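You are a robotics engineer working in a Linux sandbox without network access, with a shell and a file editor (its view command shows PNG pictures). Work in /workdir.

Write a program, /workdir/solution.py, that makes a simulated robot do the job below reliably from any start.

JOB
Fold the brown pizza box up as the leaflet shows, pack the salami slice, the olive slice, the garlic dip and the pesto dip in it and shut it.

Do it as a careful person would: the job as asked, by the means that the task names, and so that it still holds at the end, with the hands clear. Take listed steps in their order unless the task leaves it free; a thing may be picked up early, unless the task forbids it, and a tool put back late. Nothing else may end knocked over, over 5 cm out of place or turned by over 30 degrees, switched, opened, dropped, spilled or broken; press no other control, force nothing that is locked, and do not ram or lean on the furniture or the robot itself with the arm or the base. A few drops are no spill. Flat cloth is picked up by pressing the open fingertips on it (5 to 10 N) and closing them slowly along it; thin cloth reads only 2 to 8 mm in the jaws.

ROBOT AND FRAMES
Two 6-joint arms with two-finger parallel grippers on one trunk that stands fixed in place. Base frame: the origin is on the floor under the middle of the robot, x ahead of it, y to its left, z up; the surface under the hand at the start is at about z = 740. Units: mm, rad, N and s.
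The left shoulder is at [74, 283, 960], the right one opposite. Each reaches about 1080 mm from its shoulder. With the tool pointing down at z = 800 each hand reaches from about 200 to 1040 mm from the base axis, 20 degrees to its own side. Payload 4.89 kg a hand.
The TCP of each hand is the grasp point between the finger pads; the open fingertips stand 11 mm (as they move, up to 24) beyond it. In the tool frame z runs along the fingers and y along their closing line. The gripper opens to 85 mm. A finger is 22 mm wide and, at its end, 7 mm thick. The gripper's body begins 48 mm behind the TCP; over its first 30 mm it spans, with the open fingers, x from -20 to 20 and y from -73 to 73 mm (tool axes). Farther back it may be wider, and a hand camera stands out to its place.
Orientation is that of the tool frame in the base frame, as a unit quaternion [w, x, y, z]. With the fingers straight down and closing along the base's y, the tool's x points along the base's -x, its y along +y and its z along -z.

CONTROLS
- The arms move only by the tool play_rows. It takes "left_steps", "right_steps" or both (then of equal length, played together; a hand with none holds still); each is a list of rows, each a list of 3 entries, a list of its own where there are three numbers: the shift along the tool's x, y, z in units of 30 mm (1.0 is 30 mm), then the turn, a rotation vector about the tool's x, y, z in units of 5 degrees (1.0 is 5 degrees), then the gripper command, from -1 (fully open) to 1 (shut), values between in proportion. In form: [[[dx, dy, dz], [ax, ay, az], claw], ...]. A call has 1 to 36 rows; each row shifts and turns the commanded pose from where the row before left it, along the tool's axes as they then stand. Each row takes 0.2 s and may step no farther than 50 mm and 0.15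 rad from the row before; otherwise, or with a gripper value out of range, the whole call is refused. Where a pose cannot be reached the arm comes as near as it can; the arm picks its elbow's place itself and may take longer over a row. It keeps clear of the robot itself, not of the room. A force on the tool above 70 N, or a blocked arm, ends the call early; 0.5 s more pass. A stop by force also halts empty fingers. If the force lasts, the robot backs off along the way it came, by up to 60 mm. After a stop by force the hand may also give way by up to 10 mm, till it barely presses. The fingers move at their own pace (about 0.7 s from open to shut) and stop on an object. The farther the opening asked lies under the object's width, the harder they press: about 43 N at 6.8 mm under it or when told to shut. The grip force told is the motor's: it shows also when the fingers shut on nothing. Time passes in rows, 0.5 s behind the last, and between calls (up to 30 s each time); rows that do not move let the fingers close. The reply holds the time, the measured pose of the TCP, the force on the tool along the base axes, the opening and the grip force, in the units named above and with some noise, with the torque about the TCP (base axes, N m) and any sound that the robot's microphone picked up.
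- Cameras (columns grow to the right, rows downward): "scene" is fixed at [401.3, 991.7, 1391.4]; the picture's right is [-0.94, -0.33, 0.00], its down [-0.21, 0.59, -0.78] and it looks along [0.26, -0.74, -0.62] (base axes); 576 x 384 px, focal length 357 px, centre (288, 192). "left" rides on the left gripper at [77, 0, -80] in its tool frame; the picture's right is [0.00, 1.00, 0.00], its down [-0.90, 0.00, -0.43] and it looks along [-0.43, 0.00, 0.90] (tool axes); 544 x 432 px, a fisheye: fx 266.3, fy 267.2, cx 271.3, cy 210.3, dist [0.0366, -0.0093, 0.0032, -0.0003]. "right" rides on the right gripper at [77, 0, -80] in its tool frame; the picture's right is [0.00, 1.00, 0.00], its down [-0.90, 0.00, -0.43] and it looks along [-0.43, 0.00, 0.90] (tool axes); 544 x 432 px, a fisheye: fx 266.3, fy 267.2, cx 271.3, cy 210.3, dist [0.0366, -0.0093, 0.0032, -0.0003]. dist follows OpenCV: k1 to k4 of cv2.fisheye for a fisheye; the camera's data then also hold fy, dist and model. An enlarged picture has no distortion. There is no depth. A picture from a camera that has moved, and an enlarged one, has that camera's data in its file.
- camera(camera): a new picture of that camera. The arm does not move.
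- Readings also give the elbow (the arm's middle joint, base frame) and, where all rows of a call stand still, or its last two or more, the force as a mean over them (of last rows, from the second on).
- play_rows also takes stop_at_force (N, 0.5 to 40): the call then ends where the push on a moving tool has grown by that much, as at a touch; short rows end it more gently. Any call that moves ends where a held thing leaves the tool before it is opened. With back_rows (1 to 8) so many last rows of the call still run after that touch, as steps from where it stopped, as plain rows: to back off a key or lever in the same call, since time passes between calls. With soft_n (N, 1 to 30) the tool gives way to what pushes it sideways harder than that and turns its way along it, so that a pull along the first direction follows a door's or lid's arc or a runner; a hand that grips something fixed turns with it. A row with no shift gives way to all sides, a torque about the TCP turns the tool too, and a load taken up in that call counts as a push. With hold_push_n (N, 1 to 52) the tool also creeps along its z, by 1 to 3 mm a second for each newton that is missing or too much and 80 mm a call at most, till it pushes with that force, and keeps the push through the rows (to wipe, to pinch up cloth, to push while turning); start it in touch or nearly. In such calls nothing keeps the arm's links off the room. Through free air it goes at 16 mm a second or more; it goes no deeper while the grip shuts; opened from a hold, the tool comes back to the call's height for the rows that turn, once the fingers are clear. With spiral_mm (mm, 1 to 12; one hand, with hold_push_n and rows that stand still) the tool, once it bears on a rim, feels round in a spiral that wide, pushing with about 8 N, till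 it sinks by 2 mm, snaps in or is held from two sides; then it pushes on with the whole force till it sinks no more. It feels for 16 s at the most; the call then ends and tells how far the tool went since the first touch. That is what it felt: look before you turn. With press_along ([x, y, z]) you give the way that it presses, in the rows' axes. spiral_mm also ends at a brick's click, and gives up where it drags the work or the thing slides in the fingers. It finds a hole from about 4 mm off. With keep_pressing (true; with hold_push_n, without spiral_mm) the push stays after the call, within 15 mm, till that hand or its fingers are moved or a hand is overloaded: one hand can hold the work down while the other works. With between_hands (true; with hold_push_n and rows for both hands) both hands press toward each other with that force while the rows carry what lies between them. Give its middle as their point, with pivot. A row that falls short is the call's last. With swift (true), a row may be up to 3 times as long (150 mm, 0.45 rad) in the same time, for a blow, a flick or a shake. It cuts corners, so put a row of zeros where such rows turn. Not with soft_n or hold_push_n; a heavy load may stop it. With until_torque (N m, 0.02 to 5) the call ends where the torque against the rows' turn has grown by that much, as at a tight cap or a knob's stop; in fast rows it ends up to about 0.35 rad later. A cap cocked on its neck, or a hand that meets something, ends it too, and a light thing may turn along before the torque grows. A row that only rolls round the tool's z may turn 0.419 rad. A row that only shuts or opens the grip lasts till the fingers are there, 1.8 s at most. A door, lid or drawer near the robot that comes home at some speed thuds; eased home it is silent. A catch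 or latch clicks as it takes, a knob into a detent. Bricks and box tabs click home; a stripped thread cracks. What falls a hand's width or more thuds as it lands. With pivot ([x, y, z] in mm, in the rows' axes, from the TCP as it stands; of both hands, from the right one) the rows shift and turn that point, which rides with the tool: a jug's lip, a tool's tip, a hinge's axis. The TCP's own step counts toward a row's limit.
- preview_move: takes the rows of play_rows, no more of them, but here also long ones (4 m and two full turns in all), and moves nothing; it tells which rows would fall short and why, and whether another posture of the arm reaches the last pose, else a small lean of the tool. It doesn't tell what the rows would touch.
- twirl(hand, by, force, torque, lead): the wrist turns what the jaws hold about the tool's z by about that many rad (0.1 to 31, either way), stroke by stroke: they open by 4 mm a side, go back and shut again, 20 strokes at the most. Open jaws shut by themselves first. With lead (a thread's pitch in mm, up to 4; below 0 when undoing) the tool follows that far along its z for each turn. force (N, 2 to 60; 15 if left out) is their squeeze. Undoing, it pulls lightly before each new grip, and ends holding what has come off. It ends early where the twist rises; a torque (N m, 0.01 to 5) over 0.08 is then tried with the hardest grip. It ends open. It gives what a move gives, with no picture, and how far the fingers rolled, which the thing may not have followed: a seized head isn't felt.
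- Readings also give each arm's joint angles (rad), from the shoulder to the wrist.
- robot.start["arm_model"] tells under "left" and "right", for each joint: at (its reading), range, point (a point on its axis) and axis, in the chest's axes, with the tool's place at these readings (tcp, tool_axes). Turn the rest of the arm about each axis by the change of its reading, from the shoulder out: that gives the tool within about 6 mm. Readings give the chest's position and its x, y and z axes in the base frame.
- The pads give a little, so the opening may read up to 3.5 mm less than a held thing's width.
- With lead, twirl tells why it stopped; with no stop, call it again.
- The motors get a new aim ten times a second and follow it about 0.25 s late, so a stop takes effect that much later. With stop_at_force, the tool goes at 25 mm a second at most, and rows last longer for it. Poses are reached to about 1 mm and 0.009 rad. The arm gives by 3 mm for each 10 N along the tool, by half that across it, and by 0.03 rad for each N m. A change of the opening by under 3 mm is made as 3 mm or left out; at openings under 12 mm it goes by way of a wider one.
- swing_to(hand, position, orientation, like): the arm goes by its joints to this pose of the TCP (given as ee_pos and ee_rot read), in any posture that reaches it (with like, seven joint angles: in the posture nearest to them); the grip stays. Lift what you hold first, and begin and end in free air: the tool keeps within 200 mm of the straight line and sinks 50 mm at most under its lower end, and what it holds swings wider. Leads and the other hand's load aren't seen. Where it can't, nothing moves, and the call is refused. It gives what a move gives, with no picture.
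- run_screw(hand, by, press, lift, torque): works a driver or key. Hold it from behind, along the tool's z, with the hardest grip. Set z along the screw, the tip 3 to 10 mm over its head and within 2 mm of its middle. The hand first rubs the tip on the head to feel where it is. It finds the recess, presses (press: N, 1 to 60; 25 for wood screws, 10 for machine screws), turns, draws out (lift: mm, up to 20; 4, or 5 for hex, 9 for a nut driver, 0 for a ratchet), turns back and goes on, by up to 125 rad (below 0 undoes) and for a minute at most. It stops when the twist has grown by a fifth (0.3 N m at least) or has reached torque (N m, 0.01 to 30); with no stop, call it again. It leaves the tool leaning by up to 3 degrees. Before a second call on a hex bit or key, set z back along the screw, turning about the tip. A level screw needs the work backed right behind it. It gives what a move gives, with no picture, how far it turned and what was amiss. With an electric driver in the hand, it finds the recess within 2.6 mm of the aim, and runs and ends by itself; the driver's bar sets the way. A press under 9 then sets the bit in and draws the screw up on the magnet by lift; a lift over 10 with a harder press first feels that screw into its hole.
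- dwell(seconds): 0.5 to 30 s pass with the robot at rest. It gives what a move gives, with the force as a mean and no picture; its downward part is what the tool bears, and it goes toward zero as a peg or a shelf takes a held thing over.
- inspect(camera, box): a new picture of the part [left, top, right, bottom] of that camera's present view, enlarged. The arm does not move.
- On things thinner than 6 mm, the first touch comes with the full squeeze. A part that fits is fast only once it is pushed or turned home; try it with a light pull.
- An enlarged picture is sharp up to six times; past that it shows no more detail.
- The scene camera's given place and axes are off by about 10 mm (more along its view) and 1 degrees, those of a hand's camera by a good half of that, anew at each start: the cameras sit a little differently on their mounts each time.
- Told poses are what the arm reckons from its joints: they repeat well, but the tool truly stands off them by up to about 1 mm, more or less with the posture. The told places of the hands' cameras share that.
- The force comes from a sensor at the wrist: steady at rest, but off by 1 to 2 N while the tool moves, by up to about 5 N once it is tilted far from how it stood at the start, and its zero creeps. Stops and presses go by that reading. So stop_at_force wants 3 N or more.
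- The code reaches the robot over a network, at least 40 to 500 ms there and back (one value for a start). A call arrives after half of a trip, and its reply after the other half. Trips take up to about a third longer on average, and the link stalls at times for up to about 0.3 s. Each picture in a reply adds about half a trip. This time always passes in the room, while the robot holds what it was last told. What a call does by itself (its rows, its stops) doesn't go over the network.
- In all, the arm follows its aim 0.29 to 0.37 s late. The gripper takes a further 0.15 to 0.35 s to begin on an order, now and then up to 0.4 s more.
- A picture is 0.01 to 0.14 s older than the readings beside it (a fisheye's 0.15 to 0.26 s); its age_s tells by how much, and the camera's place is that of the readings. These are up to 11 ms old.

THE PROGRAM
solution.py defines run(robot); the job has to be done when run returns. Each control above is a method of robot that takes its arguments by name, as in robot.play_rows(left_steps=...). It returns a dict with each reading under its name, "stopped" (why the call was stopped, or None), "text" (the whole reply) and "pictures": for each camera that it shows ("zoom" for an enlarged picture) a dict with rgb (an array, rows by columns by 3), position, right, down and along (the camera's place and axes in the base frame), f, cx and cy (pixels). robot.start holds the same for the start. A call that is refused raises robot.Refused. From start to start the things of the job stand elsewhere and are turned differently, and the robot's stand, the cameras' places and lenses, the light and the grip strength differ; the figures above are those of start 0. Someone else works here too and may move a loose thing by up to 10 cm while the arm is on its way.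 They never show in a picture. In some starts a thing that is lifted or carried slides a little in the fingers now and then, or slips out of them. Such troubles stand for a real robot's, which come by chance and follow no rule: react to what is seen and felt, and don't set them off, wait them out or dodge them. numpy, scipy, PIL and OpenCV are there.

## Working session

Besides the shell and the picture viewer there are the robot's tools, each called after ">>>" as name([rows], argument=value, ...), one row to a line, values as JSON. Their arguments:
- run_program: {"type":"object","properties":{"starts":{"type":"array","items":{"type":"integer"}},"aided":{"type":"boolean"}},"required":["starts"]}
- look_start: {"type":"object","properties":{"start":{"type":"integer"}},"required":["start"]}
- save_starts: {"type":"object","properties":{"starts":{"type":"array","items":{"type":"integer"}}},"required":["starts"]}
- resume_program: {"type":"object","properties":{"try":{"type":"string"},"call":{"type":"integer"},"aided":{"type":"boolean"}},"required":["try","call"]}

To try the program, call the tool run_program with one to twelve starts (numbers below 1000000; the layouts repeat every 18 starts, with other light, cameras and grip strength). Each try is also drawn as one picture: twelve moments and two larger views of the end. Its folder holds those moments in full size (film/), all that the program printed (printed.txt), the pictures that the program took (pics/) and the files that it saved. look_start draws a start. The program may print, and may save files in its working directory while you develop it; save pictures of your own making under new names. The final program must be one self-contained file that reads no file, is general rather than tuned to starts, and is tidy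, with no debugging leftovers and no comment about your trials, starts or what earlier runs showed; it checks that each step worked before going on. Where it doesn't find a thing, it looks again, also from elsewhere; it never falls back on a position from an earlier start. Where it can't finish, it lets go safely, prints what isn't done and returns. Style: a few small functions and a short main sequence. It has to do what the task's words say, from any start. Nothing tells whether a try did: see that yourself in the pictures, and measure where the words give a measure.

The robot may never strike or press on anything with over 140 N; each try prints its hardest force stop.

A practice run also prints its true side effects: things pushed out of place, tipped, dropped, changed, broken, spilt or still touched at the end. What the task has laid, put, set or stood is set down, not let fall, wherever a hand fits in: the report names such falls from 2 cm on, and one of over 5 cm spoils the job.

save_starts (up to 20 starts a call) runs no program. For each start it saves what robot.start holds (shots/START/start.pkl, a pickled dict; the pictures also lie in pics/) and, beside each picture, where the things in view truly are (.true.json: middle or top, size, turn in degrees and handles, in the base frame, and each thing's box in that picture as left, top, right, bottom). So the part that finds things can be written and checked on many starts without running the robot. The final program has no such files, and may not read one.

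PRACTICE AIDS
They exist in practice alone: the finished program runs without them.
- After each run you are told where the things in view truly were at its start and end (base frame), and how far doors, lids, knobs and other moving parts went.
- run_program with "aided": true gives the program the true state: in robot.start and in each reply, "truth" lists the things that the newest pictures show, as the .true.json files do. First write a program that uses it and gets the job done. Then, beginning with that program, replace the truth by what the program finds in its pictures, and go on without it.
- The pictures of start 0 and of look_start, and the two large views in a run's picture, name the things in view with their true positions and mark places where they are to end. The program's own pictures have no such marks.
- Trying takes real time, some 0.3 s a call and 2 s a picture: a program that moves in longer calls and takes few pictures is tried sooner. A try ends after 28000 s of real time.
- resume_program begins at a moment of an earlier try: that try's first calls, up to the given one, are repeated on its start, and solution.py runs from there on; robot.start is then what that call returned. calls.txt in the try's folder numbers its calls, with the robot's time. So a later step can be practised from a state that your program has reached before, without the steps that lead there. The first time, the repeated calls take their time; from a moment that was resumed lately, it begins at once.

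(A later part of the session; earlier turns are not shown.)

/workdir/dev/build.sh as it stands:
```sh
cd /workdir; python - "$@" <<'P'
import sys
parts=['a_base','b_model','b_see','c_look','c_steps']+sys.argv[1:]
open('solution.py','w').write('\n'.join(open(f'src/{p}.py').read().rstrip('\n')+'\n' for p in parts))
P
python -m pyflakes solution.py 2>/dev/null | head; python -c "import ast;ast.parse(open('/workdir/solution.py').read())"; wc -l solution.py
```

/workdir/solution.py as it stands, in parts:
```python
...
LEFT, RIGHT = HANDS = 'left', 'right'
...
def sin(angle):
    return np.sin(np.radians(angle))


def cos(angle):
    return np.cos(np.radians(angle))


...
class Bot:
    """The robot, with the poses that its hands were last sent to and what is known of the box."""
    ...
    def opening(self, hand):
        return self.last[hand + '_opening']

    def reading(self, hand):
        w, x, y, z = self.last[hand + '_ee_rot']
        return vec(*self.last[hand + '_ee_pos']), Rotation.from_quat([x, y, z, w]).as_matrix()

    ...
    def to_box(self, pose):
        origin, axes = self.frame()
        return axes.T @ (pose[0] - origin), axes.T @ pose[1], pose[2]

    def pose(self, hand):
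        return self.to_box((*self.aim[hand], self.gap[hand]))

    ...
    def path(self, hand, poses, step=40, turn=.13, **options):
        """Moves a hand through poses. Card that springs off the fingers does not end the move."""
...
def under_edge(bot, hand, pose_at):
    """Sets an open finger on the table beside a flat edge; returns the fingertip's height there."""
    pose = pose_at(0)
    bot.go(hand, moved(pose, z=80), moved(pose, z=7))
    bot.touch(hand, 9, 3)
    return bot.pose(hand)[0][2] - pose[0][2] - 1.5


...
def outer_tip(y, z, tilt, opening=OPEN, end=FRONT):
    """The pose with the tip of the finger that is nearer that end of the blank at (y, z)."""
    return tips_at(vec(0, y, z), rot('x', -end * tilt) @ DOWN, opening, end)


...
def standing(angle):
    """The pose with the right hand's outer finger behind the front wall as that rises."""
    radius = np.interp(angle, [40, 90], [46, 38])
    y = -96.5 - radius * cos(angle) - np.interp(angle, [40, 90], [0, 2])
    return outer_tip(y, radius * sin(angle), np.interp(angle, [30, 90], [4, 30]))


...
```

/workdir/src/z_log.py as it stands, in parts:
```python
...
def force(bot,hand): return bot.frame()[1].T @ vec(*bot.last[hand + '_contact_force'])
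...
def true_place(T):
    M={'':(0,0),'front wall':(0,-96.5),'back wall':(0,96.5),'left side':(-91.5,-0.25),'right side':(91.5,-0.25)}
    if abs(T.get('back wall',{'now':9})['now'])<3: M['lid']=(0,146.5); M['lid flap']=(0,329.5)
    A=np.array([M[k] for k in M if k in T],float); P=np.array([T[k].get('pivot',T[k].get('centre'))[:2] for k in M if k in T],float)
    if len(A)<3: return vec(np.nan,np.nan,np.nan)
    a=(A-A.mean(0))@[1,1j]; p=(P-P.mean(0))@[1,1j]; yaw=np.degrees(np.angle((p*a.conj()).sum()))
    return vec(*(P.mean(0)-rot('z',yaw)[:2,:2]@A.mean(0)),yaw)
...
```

```bash
cd /workdir; cat > dev/probe.py <<'E'
def run(robot):
    s=robot.start
    print(s['text'][:900])
    for cam in ('right','left','scene'):
        r=robot.camera(camera=cam)
        print(cam,[(t['name'].replace('brown pizza box ',''),round(t['now'])) for t in r.get('truth',[]) if 'now' in t and abs(t['now'])>1])
E
cp dev/probe.py solution.py
```

```text
(no output)
```

>>> resume_program(try="077_start149", call=78, aided=true)

```text
start 149: the program ran to its end; ended at 234 s after 3 calls; force stops 0; side effects: pizza box is still touched; pizza box roll is still touched; pizza box inner is still touched; picture: runs/078_start149/film.png
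truly, at the start (base frame, mm): brown pizza box middle [804.0, 150.0, 741.0], turned -6.0 degrees; salami slice middle [952.0, -218.0, 760.0], turned 77.0 degrees; brown pizza box inside top [804.0, 152.0, 743.0], turned -6.0 degrees; olive slice middle [872.0, -200.0, 760.0], turned 77.0 degrees; garlic dip middle [784.0, -215.0, 763.0], turned 77.0 degrees; pesto dip middle [760.0, -138.0, 763.0], turned 77.0 degrees; brown pizza box left side middle [688.0, 161.0, 741.0], turned to 0.0 degrees (shut 90.0, open 0.0); brown pizza box left back ear middle [700.0, 282.0, 741.0], turned to 0.0 degrees (shut 90.0, open 0.0); brown pizza box left front ear middle [676.0, 40.0, 741.0], turned to -0.0 degrees (shut 90.0, open 0.0); bristle head middle [678.0, -475.0, 759.0], turned -90.0 degrees; soap valve middle [748.0, -405.0, 752.0], turned -90.0 degrees; brown pizza box left lid wing middle [721.0, 401.0, 741.0], turned to 0.0 degrees (shut 90.0, open 0.0); brown pizza box back wall middle [816.0, 271.0, 741.0], turned to -0.0 degrees (shut 90.0, open 0.0); brown pizza box front wall middle [792.0, 29.0, 741.0], turned to -0.0 degrees (shut 90.0, open 0.0)
truly, at the end (base frame, mm): brown pizza box middle [769.0, 143.0, 741.0], turned 1.0 degrees; salami slice middle [952.0, -218.0, 760.0], turned 77.0 degrees; brown pizza box inside top [769.0, 145.0, 743.0], turned 1.0 degrees; olive slice middle [872.0, -200.0, 760.0], turned 77.0 degrees; garlic dip middle [784.0, -215.0, 763.0], turned 77.0 degrees; pesto dip middle [760.0, -138.0, 763.0], turned 77.0 degrees; brown pizza box front wall middle [771.0, 22.0, 741.0], turned to -0.1 degrees (shut 90.0, open 0.0); brown pizza box inner wall middle [772.0, -2.0, 773.0], turned to 5.0 degrees (shut 90.0, open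 0.0); brown pizza box wall top middle [772.0, -3.0, 745.0], turned to 88.4 degrees (shut 90.0, open 0.0); brown pizza box back wall middle [767.0, 265.0, 742.0], turned to 0.6 degrees (shut 90.0, open 0.0); brown pizza box right front ear middle [839.0, 48.0, 772.0], turned to 82.8 degrees (shut 90.0, open 0.0); brown pizza box left front ear middle [696.0, 49.0, 776.0], turned to 89.4 degrees (shut 90.0, open 0.0); brown pizza box left side middle [667.0, 141.0, 764.0], turned to 65.7 degrees (shut 90.0, open 0.0); brown pizza box right side middle [865.0, 145.0, 766.0], turned to 78.8 degrees (shut 90.0, open 0.0); brown pizza box left back ear middle [665.0, 263.0, 764.0], turned to -0.8 degrees (shut 90.0, open 0.0); brown pizza box right back ear middle [863.0, 266.0, 766.0], turned to -0.8 degrees (shut 90.0, open 0.0)
truly, parts that move: brown pizza box left side turns from 90 (shut) to 0 (open) degrees: 0 at the start, 0 to 136.9 on the way, 65.7 at the end; brown pizza box left back ear turns from 90 (shut) to 0 (open) degrees: 0 at the start, -4.9 to 0 on the way, -0.8 at the end; brown pizza box left front ear turns from 90 (shut) to 0 (open) degrees: -0 at the start, -4.9 to 151.3 on the way, 89.4 at the end; brown pizza box left lid wing turns from 90 (shut) to 0 (open) degrees: 0 at the start, 0 to 0.2 on the way, 0.1 at the end; brown pizza box back wall turns from 90 (shut) to 0 (open) degrees: -0 at the start, -0 to 0.6 on the way, 0.6 at the end; brown pizza box front wall turns from 90 (shut) to 0 (open) degrees: -0 at the start, -0.2 to 45.6 on the way, -0.1 at the end; brown pizza box right back ear turns from 90 (shut) to 0 (open) degrees: 0 at the start, -4.7 to 0.1 on the way, -0.8 at the end; brown pizza box lid turns from 90 (shut) to 0 (open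) degrees: 0 at the start, -0.6 to 0 on the way, -0.6 at the end
time: 233.6
left_ee_pos: [764.1, 202.2, 764.2]
left_ee_rot: [0.159, 0.692, 0.688, -0.15]
left_contact_force: [-3.0, 2.1, 45.5]
left_still pressing with: 45
left_torque: [0.26, 0.16, 0.09]
left_opening: 52.0
left_grasp_force: 13.5
left_joint angles: [-0.028, 0.824, 0.0, 1.494, 2.316, 1.129, -1.607]
left_elbow: [372.1, 422.0, 1248.9]
right_ee_pos: [771.6, 37.7, 762.4]
right_ee_rot: [0.003, -0.007, 1.0, 0.024]
right_contact_force: [-2.3, -12.6, 16.3]
right_torque: [-0.72, 0.07, -0.07]
right_opening: 85.6
right_grasp_force: 0.9
right_joint angles: [0.4, 1.072, 0.0, 0.929, 2.023, 1.529, 0.386]
right_elbow: [401.0, -268.0, 1164.0]
right joints allow a turn about the tool's z of: [2.618, -3.316]
chest position: [-1.4, -0.6, 960.0]
chest axes: [[1.0, 0.0, 0.0017], [0.0, 1.0, 0.0005], [-0.0017, -0.0005, 1.0]]
right [('inner wall', 6), ('wall top', 85), ('right front ear', 83), ('left front ear', 89), ('left side', 66), ('right side', 79)]
left [('inner wall', 6), ('wall top', 86), ('right front ear', 83), ('left front ear', 89), ('left side', 66), ('right side', 79)]
scene [('inner wall', 6), ('wall top', 86), ('right front ear', 83), ('left front ear', 89), ('left side', 66), ('right side', 79)]
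```

```bash
cd /workdir; grep -l crease_wall_top runs/0[56]*/log.txt | wc -l; for f in $(grep -l crease_wall_top runs/0[56]*/log.txt | tail -60); do echo "$f $(grep -E 'crease_wall_top' $f | sed -n 3,4p | sed -E 's/[0-9]+ crease_wall_top r//; s/op.*//' | tr '\n' ' ') n=$(grep -c crease_wall_top $f) pinches=$(grep -c pinch_front $f)"; done | cut -c6-220
```

```text
32
053_start19/log.txt  (0.3 -92.2 59.6) d (0.3 -2.2 1.6) F (2.8 -4.9 1.8)   (0.8 -105.0 16.2) d (0.8 -4.2 3.7) F (-0.7 -10.5 7.8)   n=4 pinches=5
053_start22/log.txt  (1.0 -92.3 58.7) d (1.0 -2.3 0.7) F (0.7 -4.8 -0.2)   (0.5 -105.6 15.2) d (0.5 -4.8 2.3) F (-1.9 -12.6 6.4)   n=4 pinches=5
054_start19/log.txt  (0.7 -93.4 61.1) d (0.7 -3.4 3.1) F (-0.7 -7.9 7.1)   (1.0 -105.2 16.2) d (1.0 -4.3 4.0) F (-1.3 -10.0 7.9)   n=4 pinches=5
054_start22/log.txt  (1.4 -92.6 58.4) d (1.4 -2.6 0.4) F (0.6 -4.7 0.1)   (0.9 -105.8 15.5) d (0.9 -5.0 2.6) F (-2.8 -13.1 6.2)   n=4 pinches=5
054_start24/log.txt  (1.1 -93.4 61.5) d (1.1 -3.4 3.5) F (0.7 -9.2 8.7)   (1.1 -105.8 15.5) d (1.1 -4.9 2.8) F (-0.2 -11.6 7.8)   n=4 pinches=5
054_start26/log.txt  (0.2 -92.3 59.2) d (0.2 -2.3 1.2) F (1.4 -3.3 1.5)   (0.6 -105.5 15.1) d (0.6 -4.6 2.8) F (-2.1 -13.0 6.9)   n=4 pinches=5
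054_start30/log.txt  (1.1 -93.9 61.4) d (1.1 -3.9 3.4) F (-0.4 -8.2 6.4)   (1.1 -105.9 21.1) d (1.1 -5.1 8.2) F (-0.0 -12.2 15.0)   n=6 pinches=5
054_start33/log.txt  (0.6 -92.1 58.4) d (0.6 -2.1 0.4) F (0.8 -4.7 -0.6)   (0.2 -105.7 15.2) d (0.2 -4.8 2.8) F (-2.5 -9.8 6.5)   n=4 pinches=5
055_start20/log.txt  (0.8 -94.3 61.0) d (0.8 -4.2 3.0) F (0.2 -9.9 7.0)   (0.6 -105.8 15.4) d (0.6 -4.9 2.9) F (-0.2 -11.6 6.7)   n=4 pinches=5
055_start21/log.txt  (-0.1 -91.6 57.6) d (-0.1 -1.6 -0.4) F (-1.6 -3.7 0.7)   (0.1 -104.7 14.9) d (0.1 -3.8 2.4) F (-0.9 -11.0 8.0)   n=4 pinches=5
055_start23/log.txt  (0.6 -92.6 61.8) d (0.6 -2.6 3.8) F (2.0 -5.3 4.5)   (0.5 -106.5 15.5) d (0.5 -5.7 3.0) F (-2.1 -12.8 7.6)   n=4 pinches=5
055_start25/log.txt  (0.4 -91.9 60.7) d (0.4 -1.9 2.7) F (0.6 -5.2 5.1)   (0.3 -105.7 14.8) d (0.3 -4.9 2.4) F (-2.1 -13.3 6.5)   n=4 pinches=5
055_start27/log.txt  (0.5 -91.5 58.1) d (0.5 -1.4 0.1) F (0.5 -3.9 1.2)   (0.5 -104.8 14.6) d (0.5 -3.9 2.2) F (-1.7 -10.0 7.4)   n=4 pinches=5
055_start29/log.txt  (0.5 -92.0 57.8) d (0.5 -1.9 -0.2) F (1.3 -3.9 0.9)   (0.4 -105.4 14.4) d (0.4 -4.5 2.1) F (-3.1 -11.2 6.9)   n=4 pinches=5
055_start31/log.txt  (0.8 -92.1 58.7) d (0.8 -2.1 0.7) F (0.6 -3.1 0.1)   (0.9 -105.5 15.0) d (0.9 -4.6 2.4) F (-2.5 -11.7 6.9)   n=4 pinches=6
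055_start32/log.txt  (1.4 -93.3 61.6) d (1.4 -3.2 3.6) F (-0.7 -8.2 7.0)   (1.5 -105.5 15.6) d (1.5 -4.6 3.2) F (0.2 -13.2 7.8)   n=4 pinches=5
055_start34/log.txt  (-0.2 -91.3 57.8) d (-0.2 -1.3 -0.2) F (1.8 -2.7 1.6)   (0.6 -104.3 15.6) d (0.6 -3.5 3.0) F (-1.4 -8.3 8.3)   n=4 pinches=5
055_start36/log.txt  (0.8 -92.5 59.7) d (0.8 -2.4 1.7) F (0.1 -5.6 4.8)   (0.7 -105.1 14.6) d (0.7 -4.2 1.8) F (-0.9 -12.4 5.5)   n=4 pinches=5
055_start46/log.txt  (0.8 -94.1 60.2) d (0.8 -4.0 2.2) F (0.1 -7.8 7.7)   (1.3 -105.0 15.0) d (1.3 -4.1 3.3) F (0.4 -9.7 9.0)   n=4 pinches=5
055_start53/log.txt  (0.6 -94.1 60.4) d (0.6 -4.1 2.4) F (0.0 -9.8 7.9)   (0.8 -105.2 15.0) d (0.8 -4.4 2.6) F (-0.1 -12.0 7.6)   n=4 pinches=5
062_start37/log.txt  (0.7 -92.4 58.9) d (0.7 -2.4 0.9) F (0.2 -6.9 1.7)   (0.8 -105.0 15.0) d (0.8 -4.1 2.6) F (-2.7 -9.4 6.7)   n=4 pinches=5
062_start39/log.txt  (0.5 -92.4 58.5) d (0.5 -2.3 0.5) F (1.6 -4.1 1.4)   (0.3 -105.3 14.7) d (0.3 -4.4 2.6) F (-3.0 -11.1 6.0)   n=4 pinches=5
064_start37/log.txt  (0.3 -91.9 58.9) d (0.3 -1.9 0.9) F (0.5 -5.5 0.7)   (0.6 -104.8 16.0) d (0.6 -4.0 3.6) F (-2.8 -9.6 7.0)   n=4 pinches=5
064_start39/log.txt  (0.1 -92.7 58.8) d (0.1 -2.7 0.8) F (1.1 -3.5 0.0)   (-0.4 -105.9 14.6) d (-0.4 -5.1 2.5) F (-1.4 -12.1 6.6)   n=4 pinches=5
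065_start37/log.txt  (0.1 -92.1 58.6) d (0.1 -2.1 0.6) F (0.3 -4.9 1.1)   (0.5 -104.8 15.0) d (0.5 -4.0 2.5) F (-0.6 -10.1 6.2)   n=4 pinches=11
065_start39/log.txt  (0.1 -91.9 58.3) d (0.1 -1.9 0.3) F (1.4 -3.0 0.3)   (0.6 -105.6 15.9) d (0.6 -4.8 3.5) F (-1.3 -12.4 10.0)   n=4 pinches=6
066_start44/log.txt  (0.4 -93.2 61.2) d (0.4 -3.2 3.2) F (-0.8 -10.6 8.1)   (1.0 -105.2 16.9) d (1.0 -4.3 3.9) F (1.0 -14.2 9.8)   n=4 pinches=5
066_start51/log.txt  (0.1 -91.7 58.0) d (0.1 -1.6 -0.0) F (1.8 -4.2 1.5)   (0.3 -105.3 14.5) d (0.3 -4.4 2.3) F (-4.6 -10.4 6.8)   n=4 pinches=6
066_start54/log.txt  (0.3 -92.0 58.9) d (0.3 -2.0 0.9) F (0.3 -4.4 -0.3)   (0.2 -105.5 14.3) d (0.2 -4.6 2.3) F (-1.7 -11.5 4.9)   n=4 pinches=5
067_start44/log.txt  (0.3 -93.1 61.8) d (0.3 -3.1 3.8) F (-0.1 -10.6 6.7)   (1.0 -105.3 15.8) d (1.0 -4.4 2.8) F (1.3 -12.3 5.6)   n=4 pinches=6
067_start48/log.txt  (1.4 -92.5 57.7) d (1.4 -2.5 -0.3) F (0.9 -4.0 0.8)   (0.9 -104.9 14.6) d (0.9 -4.0 2.8) F (-2.3 -11.1 7.5)   n=4 pinches=7
067_start51/log.txt  (0.3 -92.1 58.4) d (0.3 -2.1 0.4) F (-0.5 -3.4 1.2)   (0.2 -105.6 14.9) d (0.2 -4.7 2.5) F (-1.8 -10.0 5.2)   n=4 pinches=8
```

>>> resume_program(try="077_start149", call=77, aided=true)

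```text
start 149: the program ran to its end; ended at 232 s after 3 calls; force stops 0; side effects: pizza box is still touched; pizza box inner is still touched; picture: runs/079_start149/film.png
truly, at the start (base frame, mm): brown pizza box middle [804.0, 150.0, 741.0], turned -6.0 degrees; salami slice middle [952.0, -218.0, 760.0], turned 77.0 degrees; brown pizza box inside top [804.0, 152.0, 743.0], turned -6.0 degrees; olive slice middle [872.0, -200.0, 760.0], turned 77.0 degrees; garlic dip middle [784.0, -215.0, 763.0], turned 77.0 degrees; pesto dip middle [760.0, -138.0, 763.0], turned 77.0 degrees; brown pizza box left side middle [688.0, 161.0, 741.0], turned to 0.0 degrees (shut 90.0, open 0.0); brown pizza box left back ear middle [700.0, 282.0, 741.0], turned to 0.0 degrees (shut 90.0, open 0.0); brown pizza box left front ear middle [676.0, 40.0, 741.0], turned to -0.0 degrees (shut 90.0, open 0.0); bristle head middle [678.0, -475.0, 759.0], turned -90.0 degrees; soap valve middle [748.0, -405.0, 752.0], turned -90.0 degrees; brown pizza box left lid wing middle [721.0, 401.0, 741.0], turned to 0.0 degrees (shut 90.0, open 0.0); brown pizza box back wall middle [816.0, 271.0, 741.0], turned to -0.0 degrees (shut 90.0, open 0.0); brown pizza box front wall middle [792.0, 29.0, 741.0], turned to -0.0 degrees (shut 90.0, open 0.0)
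truly, at the end (base frame, mm): brown pizza box middle [769.0, 143.0, 741.0], turned 1.0 degrees; salami slice middle [952.0, -218.0, 760.0], turned 77.0 degrees; brown pizza box inside top [769.0, 145.0, 743.0], turned 1.0 degrees; olive slice middle [872.0, -200.0, 760.0], turned 77.0 degrees; garlic dip middle [784.0, -215.0, 763.0], turned 77.0 degrees; pesto dip middle [760.0, -138.0, 763.0], turned 77.0 degrees; brown pizza box inner wall middle [771.0, 7.0, 808.0], turned to 11.7 degrees (shut 90.0, open 0.0); brown pizza box wall top middle [771.0, 11.0, 781.0], turned to 26.1 degrees (shut 90.0, open 0.0); brown pizza box front wall middle [771.0, 29.0, 760.0], turned to 45.7 degrees (shut 90.0, open 0.0); brown pizza box back wall middle [767.0, 265.0, 742.0], turned to 0.6 degrees (shut 90.0, open 0.0); brown pizza box right front ear middle [839.0, 48.0, 772.0], turned to 82.8 degrees (shut 90.0, open 0.0); brown pizza box left front ear middle [696.0, 48.0, 776.0], turned to 89.4 degrees (shut 90.0, open 0.0); brown pizza box left side middle [667.0, 141.0, 764.0], turned to 65.7 degrees (shut 90.0, open 0.0); brown pizza box right side middle [865.0, 145.0, 766.0], turned to 78.8 degrees (shut 90.0, open 0.0); brown pizza box left back ear middle [664.0, 263.0, 764.0], turned to -0.8 degrees (shut 90.0, open 0.0); brown pizza box right back ear middle [863.0, 266.0, 766.0], turned to -0.8 degrees (shut 90.0, open 0.0)
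truly, parts that move: brown pizza box left side turns from 90 (shut) to 0 (open) degrees: 0 at the start, 0 to 136.9 on the way, 65.7 at the end; brown pizza box left back ear turns from 90 (shut) to 0 (open) degrees: 0 at the start, -4.9 to 0 on the way, -0.8 at the end; brown pizza box left front ear turns from 90 (shut) to 0 (open) degrees: -0 at the start, -4.9 to 151.3 on the way, 89.4 at the end; brown pizza box left lid wing turns from 90 (shut) to 0 (open) degrees: 0 at the start, 0 to 0.2 on the way, 0.1 at the end; brown pizza box back wall turns from 90 (shut) to 0 (open) degrees: -0 at the start, -0 to 0.6 on the way, 0.6 at the end; brown pizza box front wall turns from 90 (shut) to 0 (open) degrees: -0 at the start, -0 to 45.7 on the way, 45.7 at the end; brown pizza box right back ear turns from 90 (shut) to 0 (open) degrees: 0 at the start, -4.7 to 0.1 on the way, -0.8 at the end; brown pizza box lid turns from 90 (shut) to 0 (open) degrees: 0 at the start, -0.6 to 0 on the way, -0.6 at the end
time: 231.1
left_ee_pos: [764.2, 202.2, 764.2]
left_ee_rot: [0.159, 0.692, 0.688, -0.151]
left_contact_force: [-3.3, 2.3, 45.7]
left_still pressing with: 45
left_torque: [0.21, 0.22, 0.05]
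left_opening: 52.0
left_grasp_force: 13.5
left_joint angles: [-0.028, 0.824, 0.0, 1.494, 2.314, 1.129, -1.607]
left_elbow: [372.1, 422.0, 1248.9]
right_ee_pos: [770.9, 49.0, 804.0]
right_ee_rot: [0.0, -0.008, 0.997, 0.079]
right_contact_force: [-1.4, -10.8, 11.3]
right_torque: [-0.48, 0.0, 0.03]
right_opening: 85.6
right_grasp_force: 0.7
right_joint angles: [0.382, 1.011, 0.0, 0.953, 2.021, 1.422, 0.37]
right_elbow: [391.0, -279.0, 1186.0]
right joints allow a turn about the tool's z of: [2.618, -3.316]
chest position: [-1.3, -0.6, 960.0]
chest axes: [[1.0, 0.0001, 0.0015], [-0.0001, 1.0, 0.0005], [-0.0015, -0.0005, 1.0]]
right [('inner wall', 12), ('wall top', 26), ('front wall', 46), ('right front ear', 83), ('left front ear', 89), ('left side', 66), ('right side', 79)]
left [('inner wall', 12), ('wall top', 26), ('front wall', 46), ('right front ear', 83), ('left front ear', 89), ('left side', 66), ('right side', 79)]
scene [('inner wall', 12), ('wall top', 26), ('front wall', 46), ('right front ear', 83), ('left front ear', 89), ('left side', 66), ('right side', 79)]
```

```bash
cd /workdir
cat src/z_exp.py | head -12; cat > src/z_probe.py <<'E'

def angles(bot):
    r=bot.robot.camera(camera='scene'); T={t['name'].replace('brown pizza box','').strip():t for t in r.get('truth',[])}
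    if not all(k in T for k in('front wall','wall top','inner wall')):
        r=bot.robot.camera(camera='right'); T.update({t['name'].replace('brown pizza box','').strip():t for t in r.get('truth',[])})
    return ' '.join(f"{SH[n]}={T[n]['now']:.0f}" for n in ('front wall','wall top','inner wall') if n in T)
def state(bot,tag):
    m=bot.to_box((*bot.reading(RIGHT),0))[0]
    print(tag,'d',fmt(m-bot.pose(RIGHT)[0]),'F',fmt(force(bot,RIGHT)),'op',bot.opening(RIGHT),angles(bot))
def setup(robot):
    bot=Bot(robot); T={}
    for cam in ('scene','left','right'):
        T.update({t['name'].replace('brown pizza box','').strip():t for t in robot.camera(camera=cam).get('truth',[])})
    bot.place=true_place(T); print('place',fmt(bot.place))
    return bot
E
cat > src/z_p1.py <<'E'

def run(robot):
    bot=setup(robot)
    def at(angle):
        radius = 104 - np.interp(angle, [3, 8, 17, 25], [5.5, 4.5, 4, 6])
        tilt = np.interp(angle, [1.5, 5, 12, 20], [4, 12, 30, 45])
        return outer_tip(-96.5 - radius * cos(angle), radius * sin(angle) - .5, tilt)
    floor = under_edge(bot, RIGHT, lambda z: outer_tip(-206, z, 4)); print(floor)
    bot.path(RIGHT, [outer_tip(y, floor, 4) for y in (-201, -198, -195.5, -195)]+ [at(a) for a in (1.5, 3, 5, 8, 11, 14, 17, 20, 22.5)], turn=.07); state(bot,'22.5')
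    for p in ((-185, 40.5, 45), (-180, 42, 45), (-174, 43, 45), (-166, 43, 38),(-156, 43, 28), (-144, 43, 18), (-130, 40, 10),(-146,35,6),(-153,20,4),(-153,floor,4),(-147,floor,4),(-142.5,floor,4)):
        bot.path(RIGHT,[outer_tip(*p)],step=10,turn=.07); state(bot,str(p))
    for a in (3, 7, 12, 18, 25, 32, 40, 50, 60, 70, 80, 90):
        bot.path(RIGHT,[standing(a)]); 
        if a in (12,32,50,70,90): state(bot,a)
    bot.path(RIGHT,[outer_tip(-99, 37, 66)]); state(bot,'66')
E
bash dev/build.sh z_log z_probe z_p1; grep -n "7[0-9] " runs/077_start149/calls.txt | head -0; for s in 148 150 151 152 153; do echo $s $(python - <<P
import re
L=[l.split() for l in open('runs/077_start$s/calls.txt') if l[0].isdigit()]
d=[i for i,l in enumerate(L) if l[3]=='dwell']
print(L[d[3]][0], [ (l[0],l[3][0],round(float(l[1])-float(L[i+d[3]+2][1]),1)) for i,l in enumerate(L[d[3]+3:d[3]+11])])
P
); done
```

```text
_wr=within_reach
def within_reach(pose):
    far=pose[0][0]>900
    return _wr(moved(pose,x=40*far))
_ft=free_table
def free_table(picture,place):
    e,l=_ft(picture,place)
    return e,(52. if l>-20 and place[1]>250 else l)
1243 solution.py
148 71 [('74', 'c', 0.1), ('75', 'p', 3.8), ('76', 'p', 1.3), ('77', 'p', 7.2), ('78', 'p', 2.7), ('79', 'p', 4.1), ('80', 'p', 8.5), ('81', 'p', 0.9)]
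150 71 [('74', 'c', 0.2), ('75', 'p', 3.7), ('76', 'p', 1.5), ('77', 'p', 7.2), ('78', 'p', 2.9), ('79', 'p', 4.3), ('80', 'p', 8.6), ('81', 'p', 1.1)]
151 64 [('67', 'c', 0.5), ('68', 'p', 4.2), ('69', 'p', 1.7), ('70', 'p', 7.5), ('71', 'p', 3.1), ('72', 'p', 4.5), ('73', 'p', 8.3), ('74', 'p', 2.2)]
152 71 [('74', 'c', 0.2), ('75', 'p', 3.7), ('76', 'p', 1.4), ('77', 'p', 7.3), ('78', 'p', 2.8), ('79', 'p', 4.3), ('80', 'p', 8.0), ('81', 'p', 2.3)]
153 71 [('74', 'c', 0.5), ('75', 'p', 3.7), ('76', 'p', 1.6), ('77', 'p', 7.4), ('78', 'p', 3.1), ('79', 'p', 4.3), ('80', 'p', 8.3), ('81', 'p', 1.3)]
```

>>> resume_program(try="077_start149", call=74, aided=true)

```text
start 149: the program ran to its end; ended at 257 s after 50 calls; force stops 0; side effects: pizza box is still touched; pizza box front is still touched; picture: runs/080_start149/film.png
truly, at the start (base frame, mm): brown pizza box middle [804.0, 150.0, 741.0], turned -6.0 degrees; salami slice middle [952.0, -218.0, 760.0], turned 77.0 degrees; brown pizza box inside top [804.0, 152.0, 743.0], turned -6.0 degrees; olive slice middle [872.0, -200.0, 760.0], turned 77.0 degrees; garlic dip middle [784.0, -215.0, 763.0], turned 77.0 degrees; pesto dip middle [760.0, -138.0, 763.0], turned 77.0 degrees; brown pizza box left side middle [688.0, 161.0, 741.0], turned to 0.0 degrees (shut 90.0, open 0.0); brown pizza box left back ear middle [700.0, 282.0, 741.0], turned to 0.0 degrees (shut 90.0, open 0.0); brown pizza box left front ear middle [676.0, 40.0, 741.0], turned to -0.0 degrees (shut 90.0, open 0.0); bristle head middle [678.0, -475.0, 759.0], turned -90.0 degrees; soap valve middle [748.0, -405.0, 752.0], turned -90.0 degrees; brown pizza box left lid wing middle [721.0, 401.0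, 741.0], turned to 0.0 degrees (shut 90.0, open 0.0); brown pizza box back wall middle [816.0, 271.0, 741.0], turned to -0.0 degrees (shut 90.0, open 0.0); brown pizza box front wall middle [792.0, 29.0, 741.0], turned to -0.0 degrees (shut 90.0, open 0.0)
truly, at the end (base frame, mm): brown pizza box middle [769.0, 144.0, 741.0], turned 1.0 degrees; salami slice middle [952.0, -218.0, 760.0], turned 77.0 degrees; brown pizza box inside top [769.0, 146.0, 743.0], turned 1.0 degrees; olive slice middle [872.0, -200.0, 760.0], turned 77.0 degrees; garlic dip middle [784.0, -215.0, 763.0], turned 77.0 degrees; pesto dip middle [760.0, -138.0, 763.0], turned 77.0 degrees; brown pizza box inner wall middle [771.0, 61.0, 816.0], turned to 1.0 degrees (shut 90.0, open 0.0); brown pizza box wall top middle [771.0, 44.0, 794.0], turned to 43.9 degrees (shut 90.0, open 0.0); brown pizza box front wall middle [771.0, 44.0, 767.0], turned to 83.6 degrees (shut 90.0, open 0.0); brown pizza box back wall middle [767.0, 266.0, 742.0], turned to 0.5 degrees (shut 90.0, open 0.0); brown pizza box right front ear middle [839.0, 51.0, 772.0], turned to 88.0 degrees (shut 90.0, open 0.0); brown pizza box left front ear middle [697.0, 51.0, 776.0], turned to 93.1 degrees (shut 90.0, open 0.0); brown pizza box left side middle [668.0, 142.0, 765.0], turned to 67.8 degrees (shut 90.0, open 0.0); brown pizza box left back ear middle [666.0, 263.0, 764.0], turned to -0.8 degrees (shut 90.0, open 0.0); brown pizza box right side middle [866.0, 146.0, 766.0], turned to 78.6 degrees (shut 90.0, open 0.0); brown pizza box right back ear middle [864.0, 267.0, 766.0], turned to -0.8 degrees (shut 90.0, open 0.0)
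truly, parts that move: brown pizza box left side turns from 90 (shut) to 0 (open) degrees: 0 at the start, 0 to 136.9 on the way, 67.8 at the end; brown pizza box left back ear turns from 90 (shut) to 0 (open) degrees: 0 at the start, -4.9 to 0 on the way, -0.8 at the end; brown pizza box left front ear turns from 90 (shut) to 0 (open) degrees: -0 at the start, -4.9 to 151.3 on the way, 93.1 at the end; brown pizza box left lid wing turns from 90 (shut) to 0 (open) degrees: 0 at the start, 0 to 0.2 on the way, 0.1 at the end; brown pizza box back wall turns from 90 (shut) to 0 (open) degrees: -0 at the start, -0 to 0.6 on the way, 0.5 at the end; brown pizza box front wall turns from 90 (shut) to 0 (open) degrees: -0 at the start, -0.2 to 92.7 on the way, 83.6 at the end; brown pizza box right back ear turns from 90 (shut) to 0 (open) degrees: 0 at the start, -4.7 to 0.1 on the way, -0.8 at the end; brown pizza box lid turns from 90 (shut) to 0 (open) degrees: 0 at the start, -0.6 to 0 on the way, -0.6 at the end
place (768.8 143.3 1.2)
-0.13949912823680677
22.5 d (0.7 -3.3 0.5) F (0.8 -6.8 2.7) op 85.6 FW=11 WT=11 IW=10
(-185, 40.5, 45) d (0.7 -3.5 1.2) F (1.0 -7.8 3.5) op 85.6 FW=11 WT=13 IW=12
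(-180, 42, 45) d (0.0 -1.2 -0.6) F (-0.1 -3.1 1.5) op 85.2 FW=16 WT=11 IW=10
(-174, 43, 45) d (-0.1 -1.7 0.0) F (-0.8 -2.7 1.5) op 85.2 FW=21 WT=10 IW=9
(-166, 43, 38) d (-0.1 -0.9 0.4) F (-0.2 -2.7 1.0) op 85.2 FW=27 WT=9 IW=8
(-156, 43, 28) d (0.1 -1.0 1.7) F (-0.3 -2.8 1.5) op 85.2 FW=35 WT=9 IW=8
(-144, 43, 18) d (0.3 -1.0 2.1) F (0.1 -3.3 2.8) op 85.2 FW=44 WT=9 IW=8
(-130, 40, 10) d (0.9 -3.1 5.8) F (0.0 -9.6 10.7) op 85.6 FW=48 WT=25 IW=12
(-146, 35, 6) d (0.7 -0.3 3.5) F (0.6 -3.2 4.8) op 85.6 FW=38 WT=29 IW=13
(-153, 20, 4) d (0.5 -0.4 3.5) F (0.7 -3.5 5.1) op 86.4 FW=18 WT=49 IW=14
(-153, np.float64(-0.13949912823680677), 4) d (0.7 -1.6 7.8) F (0.1 -5.1 13.2) op 86.4 FW=-0 WT=70 IW=13
(-147, np.float64(-0.13949912823680677), 4) d (0.9 -1.9 8.8) F (-2.7 -6.1 15.5) op 85.6 FW=-0 WT=78 IW=12
(-142.5, np.float64(-0.13949912823680677), 4) d (1.2 -4.7 4.8) F (0.3 -12.1 9.2) op 85.6 FW=-0 WT=88 IW=7
12 d (1.0 -4.7 2.0) F (1.7 -12.0 2.7) op 85.6 FW=7 WT=84 IW=4
32 d (1.3 -4.8 3.5) F (0.8 -12.9 5.1) op 85.6 FW=27 WT=71 IW=2
50 d (1.2 -5.0 5.8) F (-0.8 -12.6 8.7) op 85.6 FW=44 WT=68 IW=2
70 d (1.1 -3.0 8.1) F (1.6 -6.4 12.2) op 86.0 FW=74 WT=56 IW=2
90 d (1.0 -1.5 6.2) F (0.5 -3.2 9.3) op 84.8 FW=93 WT=45 IW=1
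66 d (0.1 -1.5 1.0) F (-0.3 -2.3 4.3) op 85.6 FW=84 WT=44 IW=1
```

```bash
cd /workdir; cat > dev/probe.py <<'E'
def run(robot):
    s=robot.start
    print({k:s[k] for k in s if k.startswith('right_') and 'joint' not in k and 'elbow' not in k})
    r=robot.camera(camera='right'); r=robot.camera(camera='left')
E
cp dev/probe.py solution.py
```

```text
(no output)
```

>>> resume_program(try="077_start149", call=80)

```text
start 149: the program ran to its end; ended at 241 s after 2 calls; force stops 0; side effects: pizza box is still touched; pizza box roll is still touched; pizza box inner is still touched; picture: runs/081_start149/film.png
truly, at the start (base frame, mm): brown pizza box middle [804.0, 150.0, 741.0], turned -6.0 degrees; salami slice middle [952.0, -218.0, 760.0], turned 77.0 degrees; brown pizza box inside top [804.0, 152.0, 743.0], turned -6.0 degrees; olive slice middle [872.0, -200.0, 760.0], turned 77.0 degrees; garlic dip middle [784.0, -215.0, 763.0], turned 77.0 degrees; pesto dip middle [760.0, -138.0, 763.0], turned 77.0 degrees; brown pizza box left side middle [688.0, 161.0, 741.0], turned to 0.0 degrees (shut 90.0, open 0.0); brown pizza box left back ear middle [700.0, 282.0, 741.0], turned to 0.0 degrees (shut 90.0, open 0.0); brown pizza box left front ear middle [676.0, 40.0, 741.0], turned to -0.0 degrees (shut 90.0, open 0.0); bristle head middle [678.0, -475.0, 759.0], turned -90.0 degrees; soap valve middle [748.0, -405.0, 752.0], turned -90.0 degrees; brown pizza box left lid wing middle [721.0, 401.0, 741.0], turned to 0.0 degrees (shut 90.0, open 0.0); brown pizza box back wall middle [816.0, 271.0, 741.0], turned to -0.0 degrees (shut 90.0, open 0.0); brown pizza box front wall middle [792.0, 29.0, 741.0], turned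 to -0.0 degrees (shut 90.0, open 0.0)
truly, at the end (base frame, mm): brown pizza box middle [769.0, 144.0, 741.0], turned 1.0 degrees; salami slice middle [952.0, -218.0, 760.0], turned 77.0 degrees; brown pizza box inside top [769.0, 145.0, 743.0], turned 1.0 degrees; olive slice middle [872.0, -200.0, 760.0], turned 77.0 degrees; pesto dip middle [760.0, -138.0, 763.0], turned 77.0 degrees; brown pizza box front wall middle [771.0, 22.0, 741.0], turned to -0.1 degrees (shut 90.0, open 0.0); brown pizza box inner wall middle [772.0, 0.0, 773.0], turned to 7.8 degrees (shut 90.0, open 0.0); brown pizza box wall top middle [772.0, -3.0, 745.0], turned to 89.1 degrees (shut 90.0, open 0.0); brown pizza box back wall middle [767.0, 265.0, 742.0], turned to 0.5 degrees (shut 90.0, open 0.0); brown pizza box right front ear middle [839.0, 48.0, 772.0], turned to 82.8 degrees (shut 90.0, open 0.0); brown pizza box left front ear middle [696.0, 49.0, 776.0], turned to 89.4 degrees (shut 90.0, open 0.0); brown pizza box left side middle [667.0, 142.0, 764.0], turned to 65.7 degrees (shut 90.0, open 0.0); brown pizza box right side middle [865.0, 145.0, 766.0], turned to 78.8 degrees (shut 90.0, open 0.0); brown pizza box left back ear middle [665.0, 263.0, 764.0], turned to -0.8 degrees (shut 90.0, open 0.0); brown pizza box right back ear middle [863.0, 267.0, 766.0], turned to -0.8 degrees (shut 90.0, open 0.0); brown pizza box lid middle [765.0, 382.0, 742.0], turned to -0.6 degrees (shut 90.0, open 0.0)
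truly, parts that move: brown pizza box left side turns from 90 (shut) to 0 (open) degrees: 0 at the start, 0 to 65.7 on the way, 65.7 at the end; brown pizza box left back ear turns from 90 (shut) to 0 (open) degrees: 0 at the start, -0.8 to 0 on the way, -0.8 at the end; brown pizza box left front ear turns from 90 (shut) to 0 (open) degrees: -0 at the start, -0 to 89.4 on the way, 89.4 at the end; brown pizza box left lid wing turns from 90 (shut) to 0 (open) degrees: 0 at the start, 0 to 0 on the way, 0 at the end; brown pizza box back wall turns from 90 (shut) to 0 (open) degrees: -0 at the start, -0 to 0.6 on the way, 0.5 at the end; brown pizza box front wall turns from 90 (shut) to 0 (open) degrees: -0 at the start, -0.2 to -0 on the way, -0.1 at the end; brown pizza box inner wall turns from 90 (shut) to 0 (open) degrees: 6.6 at the start, 4.9 to 7.9 on the way, 7.8 at the end; brown pizza box wall top turns from 90 (shut) to 0 (open) degrees: 85.3 at the start, 82.8 to 89.1 on the way, 89.1 at the end
{'right_ee_pos': [770.7, 37.3, 756.6], 'right_ee_rot': [0.001, -0.007, 1.0, 0.029], 'right_contact_force': [-1.3, -13.7, 6.1], 'right_torque': [-0.28, 0.01, 0.01], 'right_opening': 84.0, 'right_grasp_force': 7.4}
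```

>>> resume_program(try="077_start149", call=81)

```text
start 149: the program ran to its end; ended at 246 s after 2 calls; force stops 0; side effects: pizza box is still touched; pizza box front is still touched; picture: runs/082_start149/film.png
truly, at the start (base frame, mm): brown pizza box middle [804.0, 150.0, 741.0], turned -6.0 degrees; salami slice middle [952.0, -218.0, 760.0], turned 77.0 degrees; brown pizza box inside top [804.0, 152.0, 743.0], turned -6.0 degrees; olive slice middle [872.0, -200.0, 760.0], turned 77.0 degrees; garlic dip middle [784.0, -215.0, 763.0], turned 77.0 degrees; pesto dip middle [760.0, -138.0, 763.0], turned 77.0 degrees; brown pizza box left side middle [688.0, 161.0, 741.0], turned to 0.0 degrees (shut 90.0, open 0.0); brown pizza box left back ear middle [700.0, 282.0, 741.0], turned to 0.0 degrees (shut 90.0, open 0.0); brown pizza box left front ear middle [676.0, 40.0, 741.0], turned to -0.0 degrees (shut 90.0, open 0.0); bristle head middle [678.0, -475.0, 759.0], turned -90.0 degrees; soap valve middle [748.0, -405.0, 752.0], turned -90.0 degrees; brown pizza box left lid wing middle [721.0, 401.0, 741.0], turned to 0.0 degrees (shut 90.0, open 0.0); brown pizza box back wall middle [816.0, 271.0, 741.0], turned to -0.0 degrees (shut 90.0, open 0.0); brown pizza box front wall middle [792.0, 29.0, 741.0], turned to -0.0 degrees (shut 90.0, open 0.0)
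truly, at the end (base frame, mm): brown pizza box middle [769.0, 144.0, 741.0], turned 1.0 degrees; salami slice middle [952.0, -218.0, 760.0], turned 77.0 degrees; brown pizza box inside top [769.0, 145.0, 743.0], turned 1.0 degrees; olive slice middle [872.0, -200.0, 760.0], turned 77.0 degrees; garlic dip middle [784.0, -215.0, 763.0], turned 77.0 degrees; pesto dip middle [760.0, -138.0, 763.0], turned 77.0 degrees; brown pizza box inner wall middle [771.0, 58.0, 818.0], turned to -1.1 degrees (shut 90.0, open 0.0); brown pizza box wall top middle [771.0, 44.0, 794.0], turned to 38.7 degrees (shut 90.0, open 0.0); brown pizza box front wall middle [771.0, 44.0, 767.0], turned to 83.6 degrees (shut 90.0, open 0.0); brown pizza box back wall middle [767.0, 265.0, 742.0], turned to 0.5 degrees (shut 90.0, open 0.0); brown pizza box right front ear middle [839.0, 51.0, 772.0], turned to 88.0 degrees (shut 90.0, open 0.0); brown pizza box left front ear middle [696.0, 50.0, 776.0], turned to 91.1 degrees (shut 90.0, open 0.0); brown pizza box left side middle [667.0, 142.0, 764.0], turned to 66.1 degrees (shut 90.0, open 0.0); brown pizza box right side middle [866.0, 145.0, 766.0], turned to 78.3 degrees (shut 90.0, open 0.0); brown pizza box left back ear middle [665.0, 263.0, 764.0], turned to -0.8 degrees (shut 90.0, open 0.0); brown pizza box right back ear middle [864.0, 267.0, 766.0], turned to -0.8 degrees (shut 90.0, open 0.0)
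truly, parts that move: brown pizza box left side turns from 90 (shut) to 0 (open) degrees: 0 at the start, 0 to 66.1 on the way, 66.1 at the end; brown pizza box left back ear turns from 90 (shut) to 0 (open) degrees: 0 at the start, -0.8 to 0 on the way, -0.8 at the end; brown pizza box left front ear turns from 90 (shut) to 0 (open) degrees: -0 at the start, -0 to 91.1 on the way, 91.1 at the end; brown pizza box left lid wing turns from 90 (shut) to 0 (open) degrees: 0 at the start, 0 to 0 on the way, 0 at the end; brown pizza box back wall turns from 90 (shut) to 0 (open) degrees: -0 at the start, -0 to 0.6 on the way, 0.5 at the end; brown pizza box front wall turns from 90 (shut) to 0 (open) degrees: -0 at the start, -0.2 to 83.6 on the way, 83.6 at the end; brown pizza box inner wall turns from 90 (shut) to 0 (open) degrees: 6.6 at the start, -1.1 to 7.9 on the way, -1.1 at the end; brown pizza box wall top turns from 90 (shut) to 0 (open) degrees: 85.3 at the start, 38.7 to 89.1 on the way, 38.7 at the end
{'right_ee_pos': [769.5, 50.7, 820.5], 'right_ee_rot': [-0.004, -0.009, 0.84, 0.543], 'right_contact_force': [0.5, -2.9, 2.5], 'right_torque': [-0.62, -0.07, -0.03], 'right_opening': 85.2, 'right_grasp_force': 0.3}
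```

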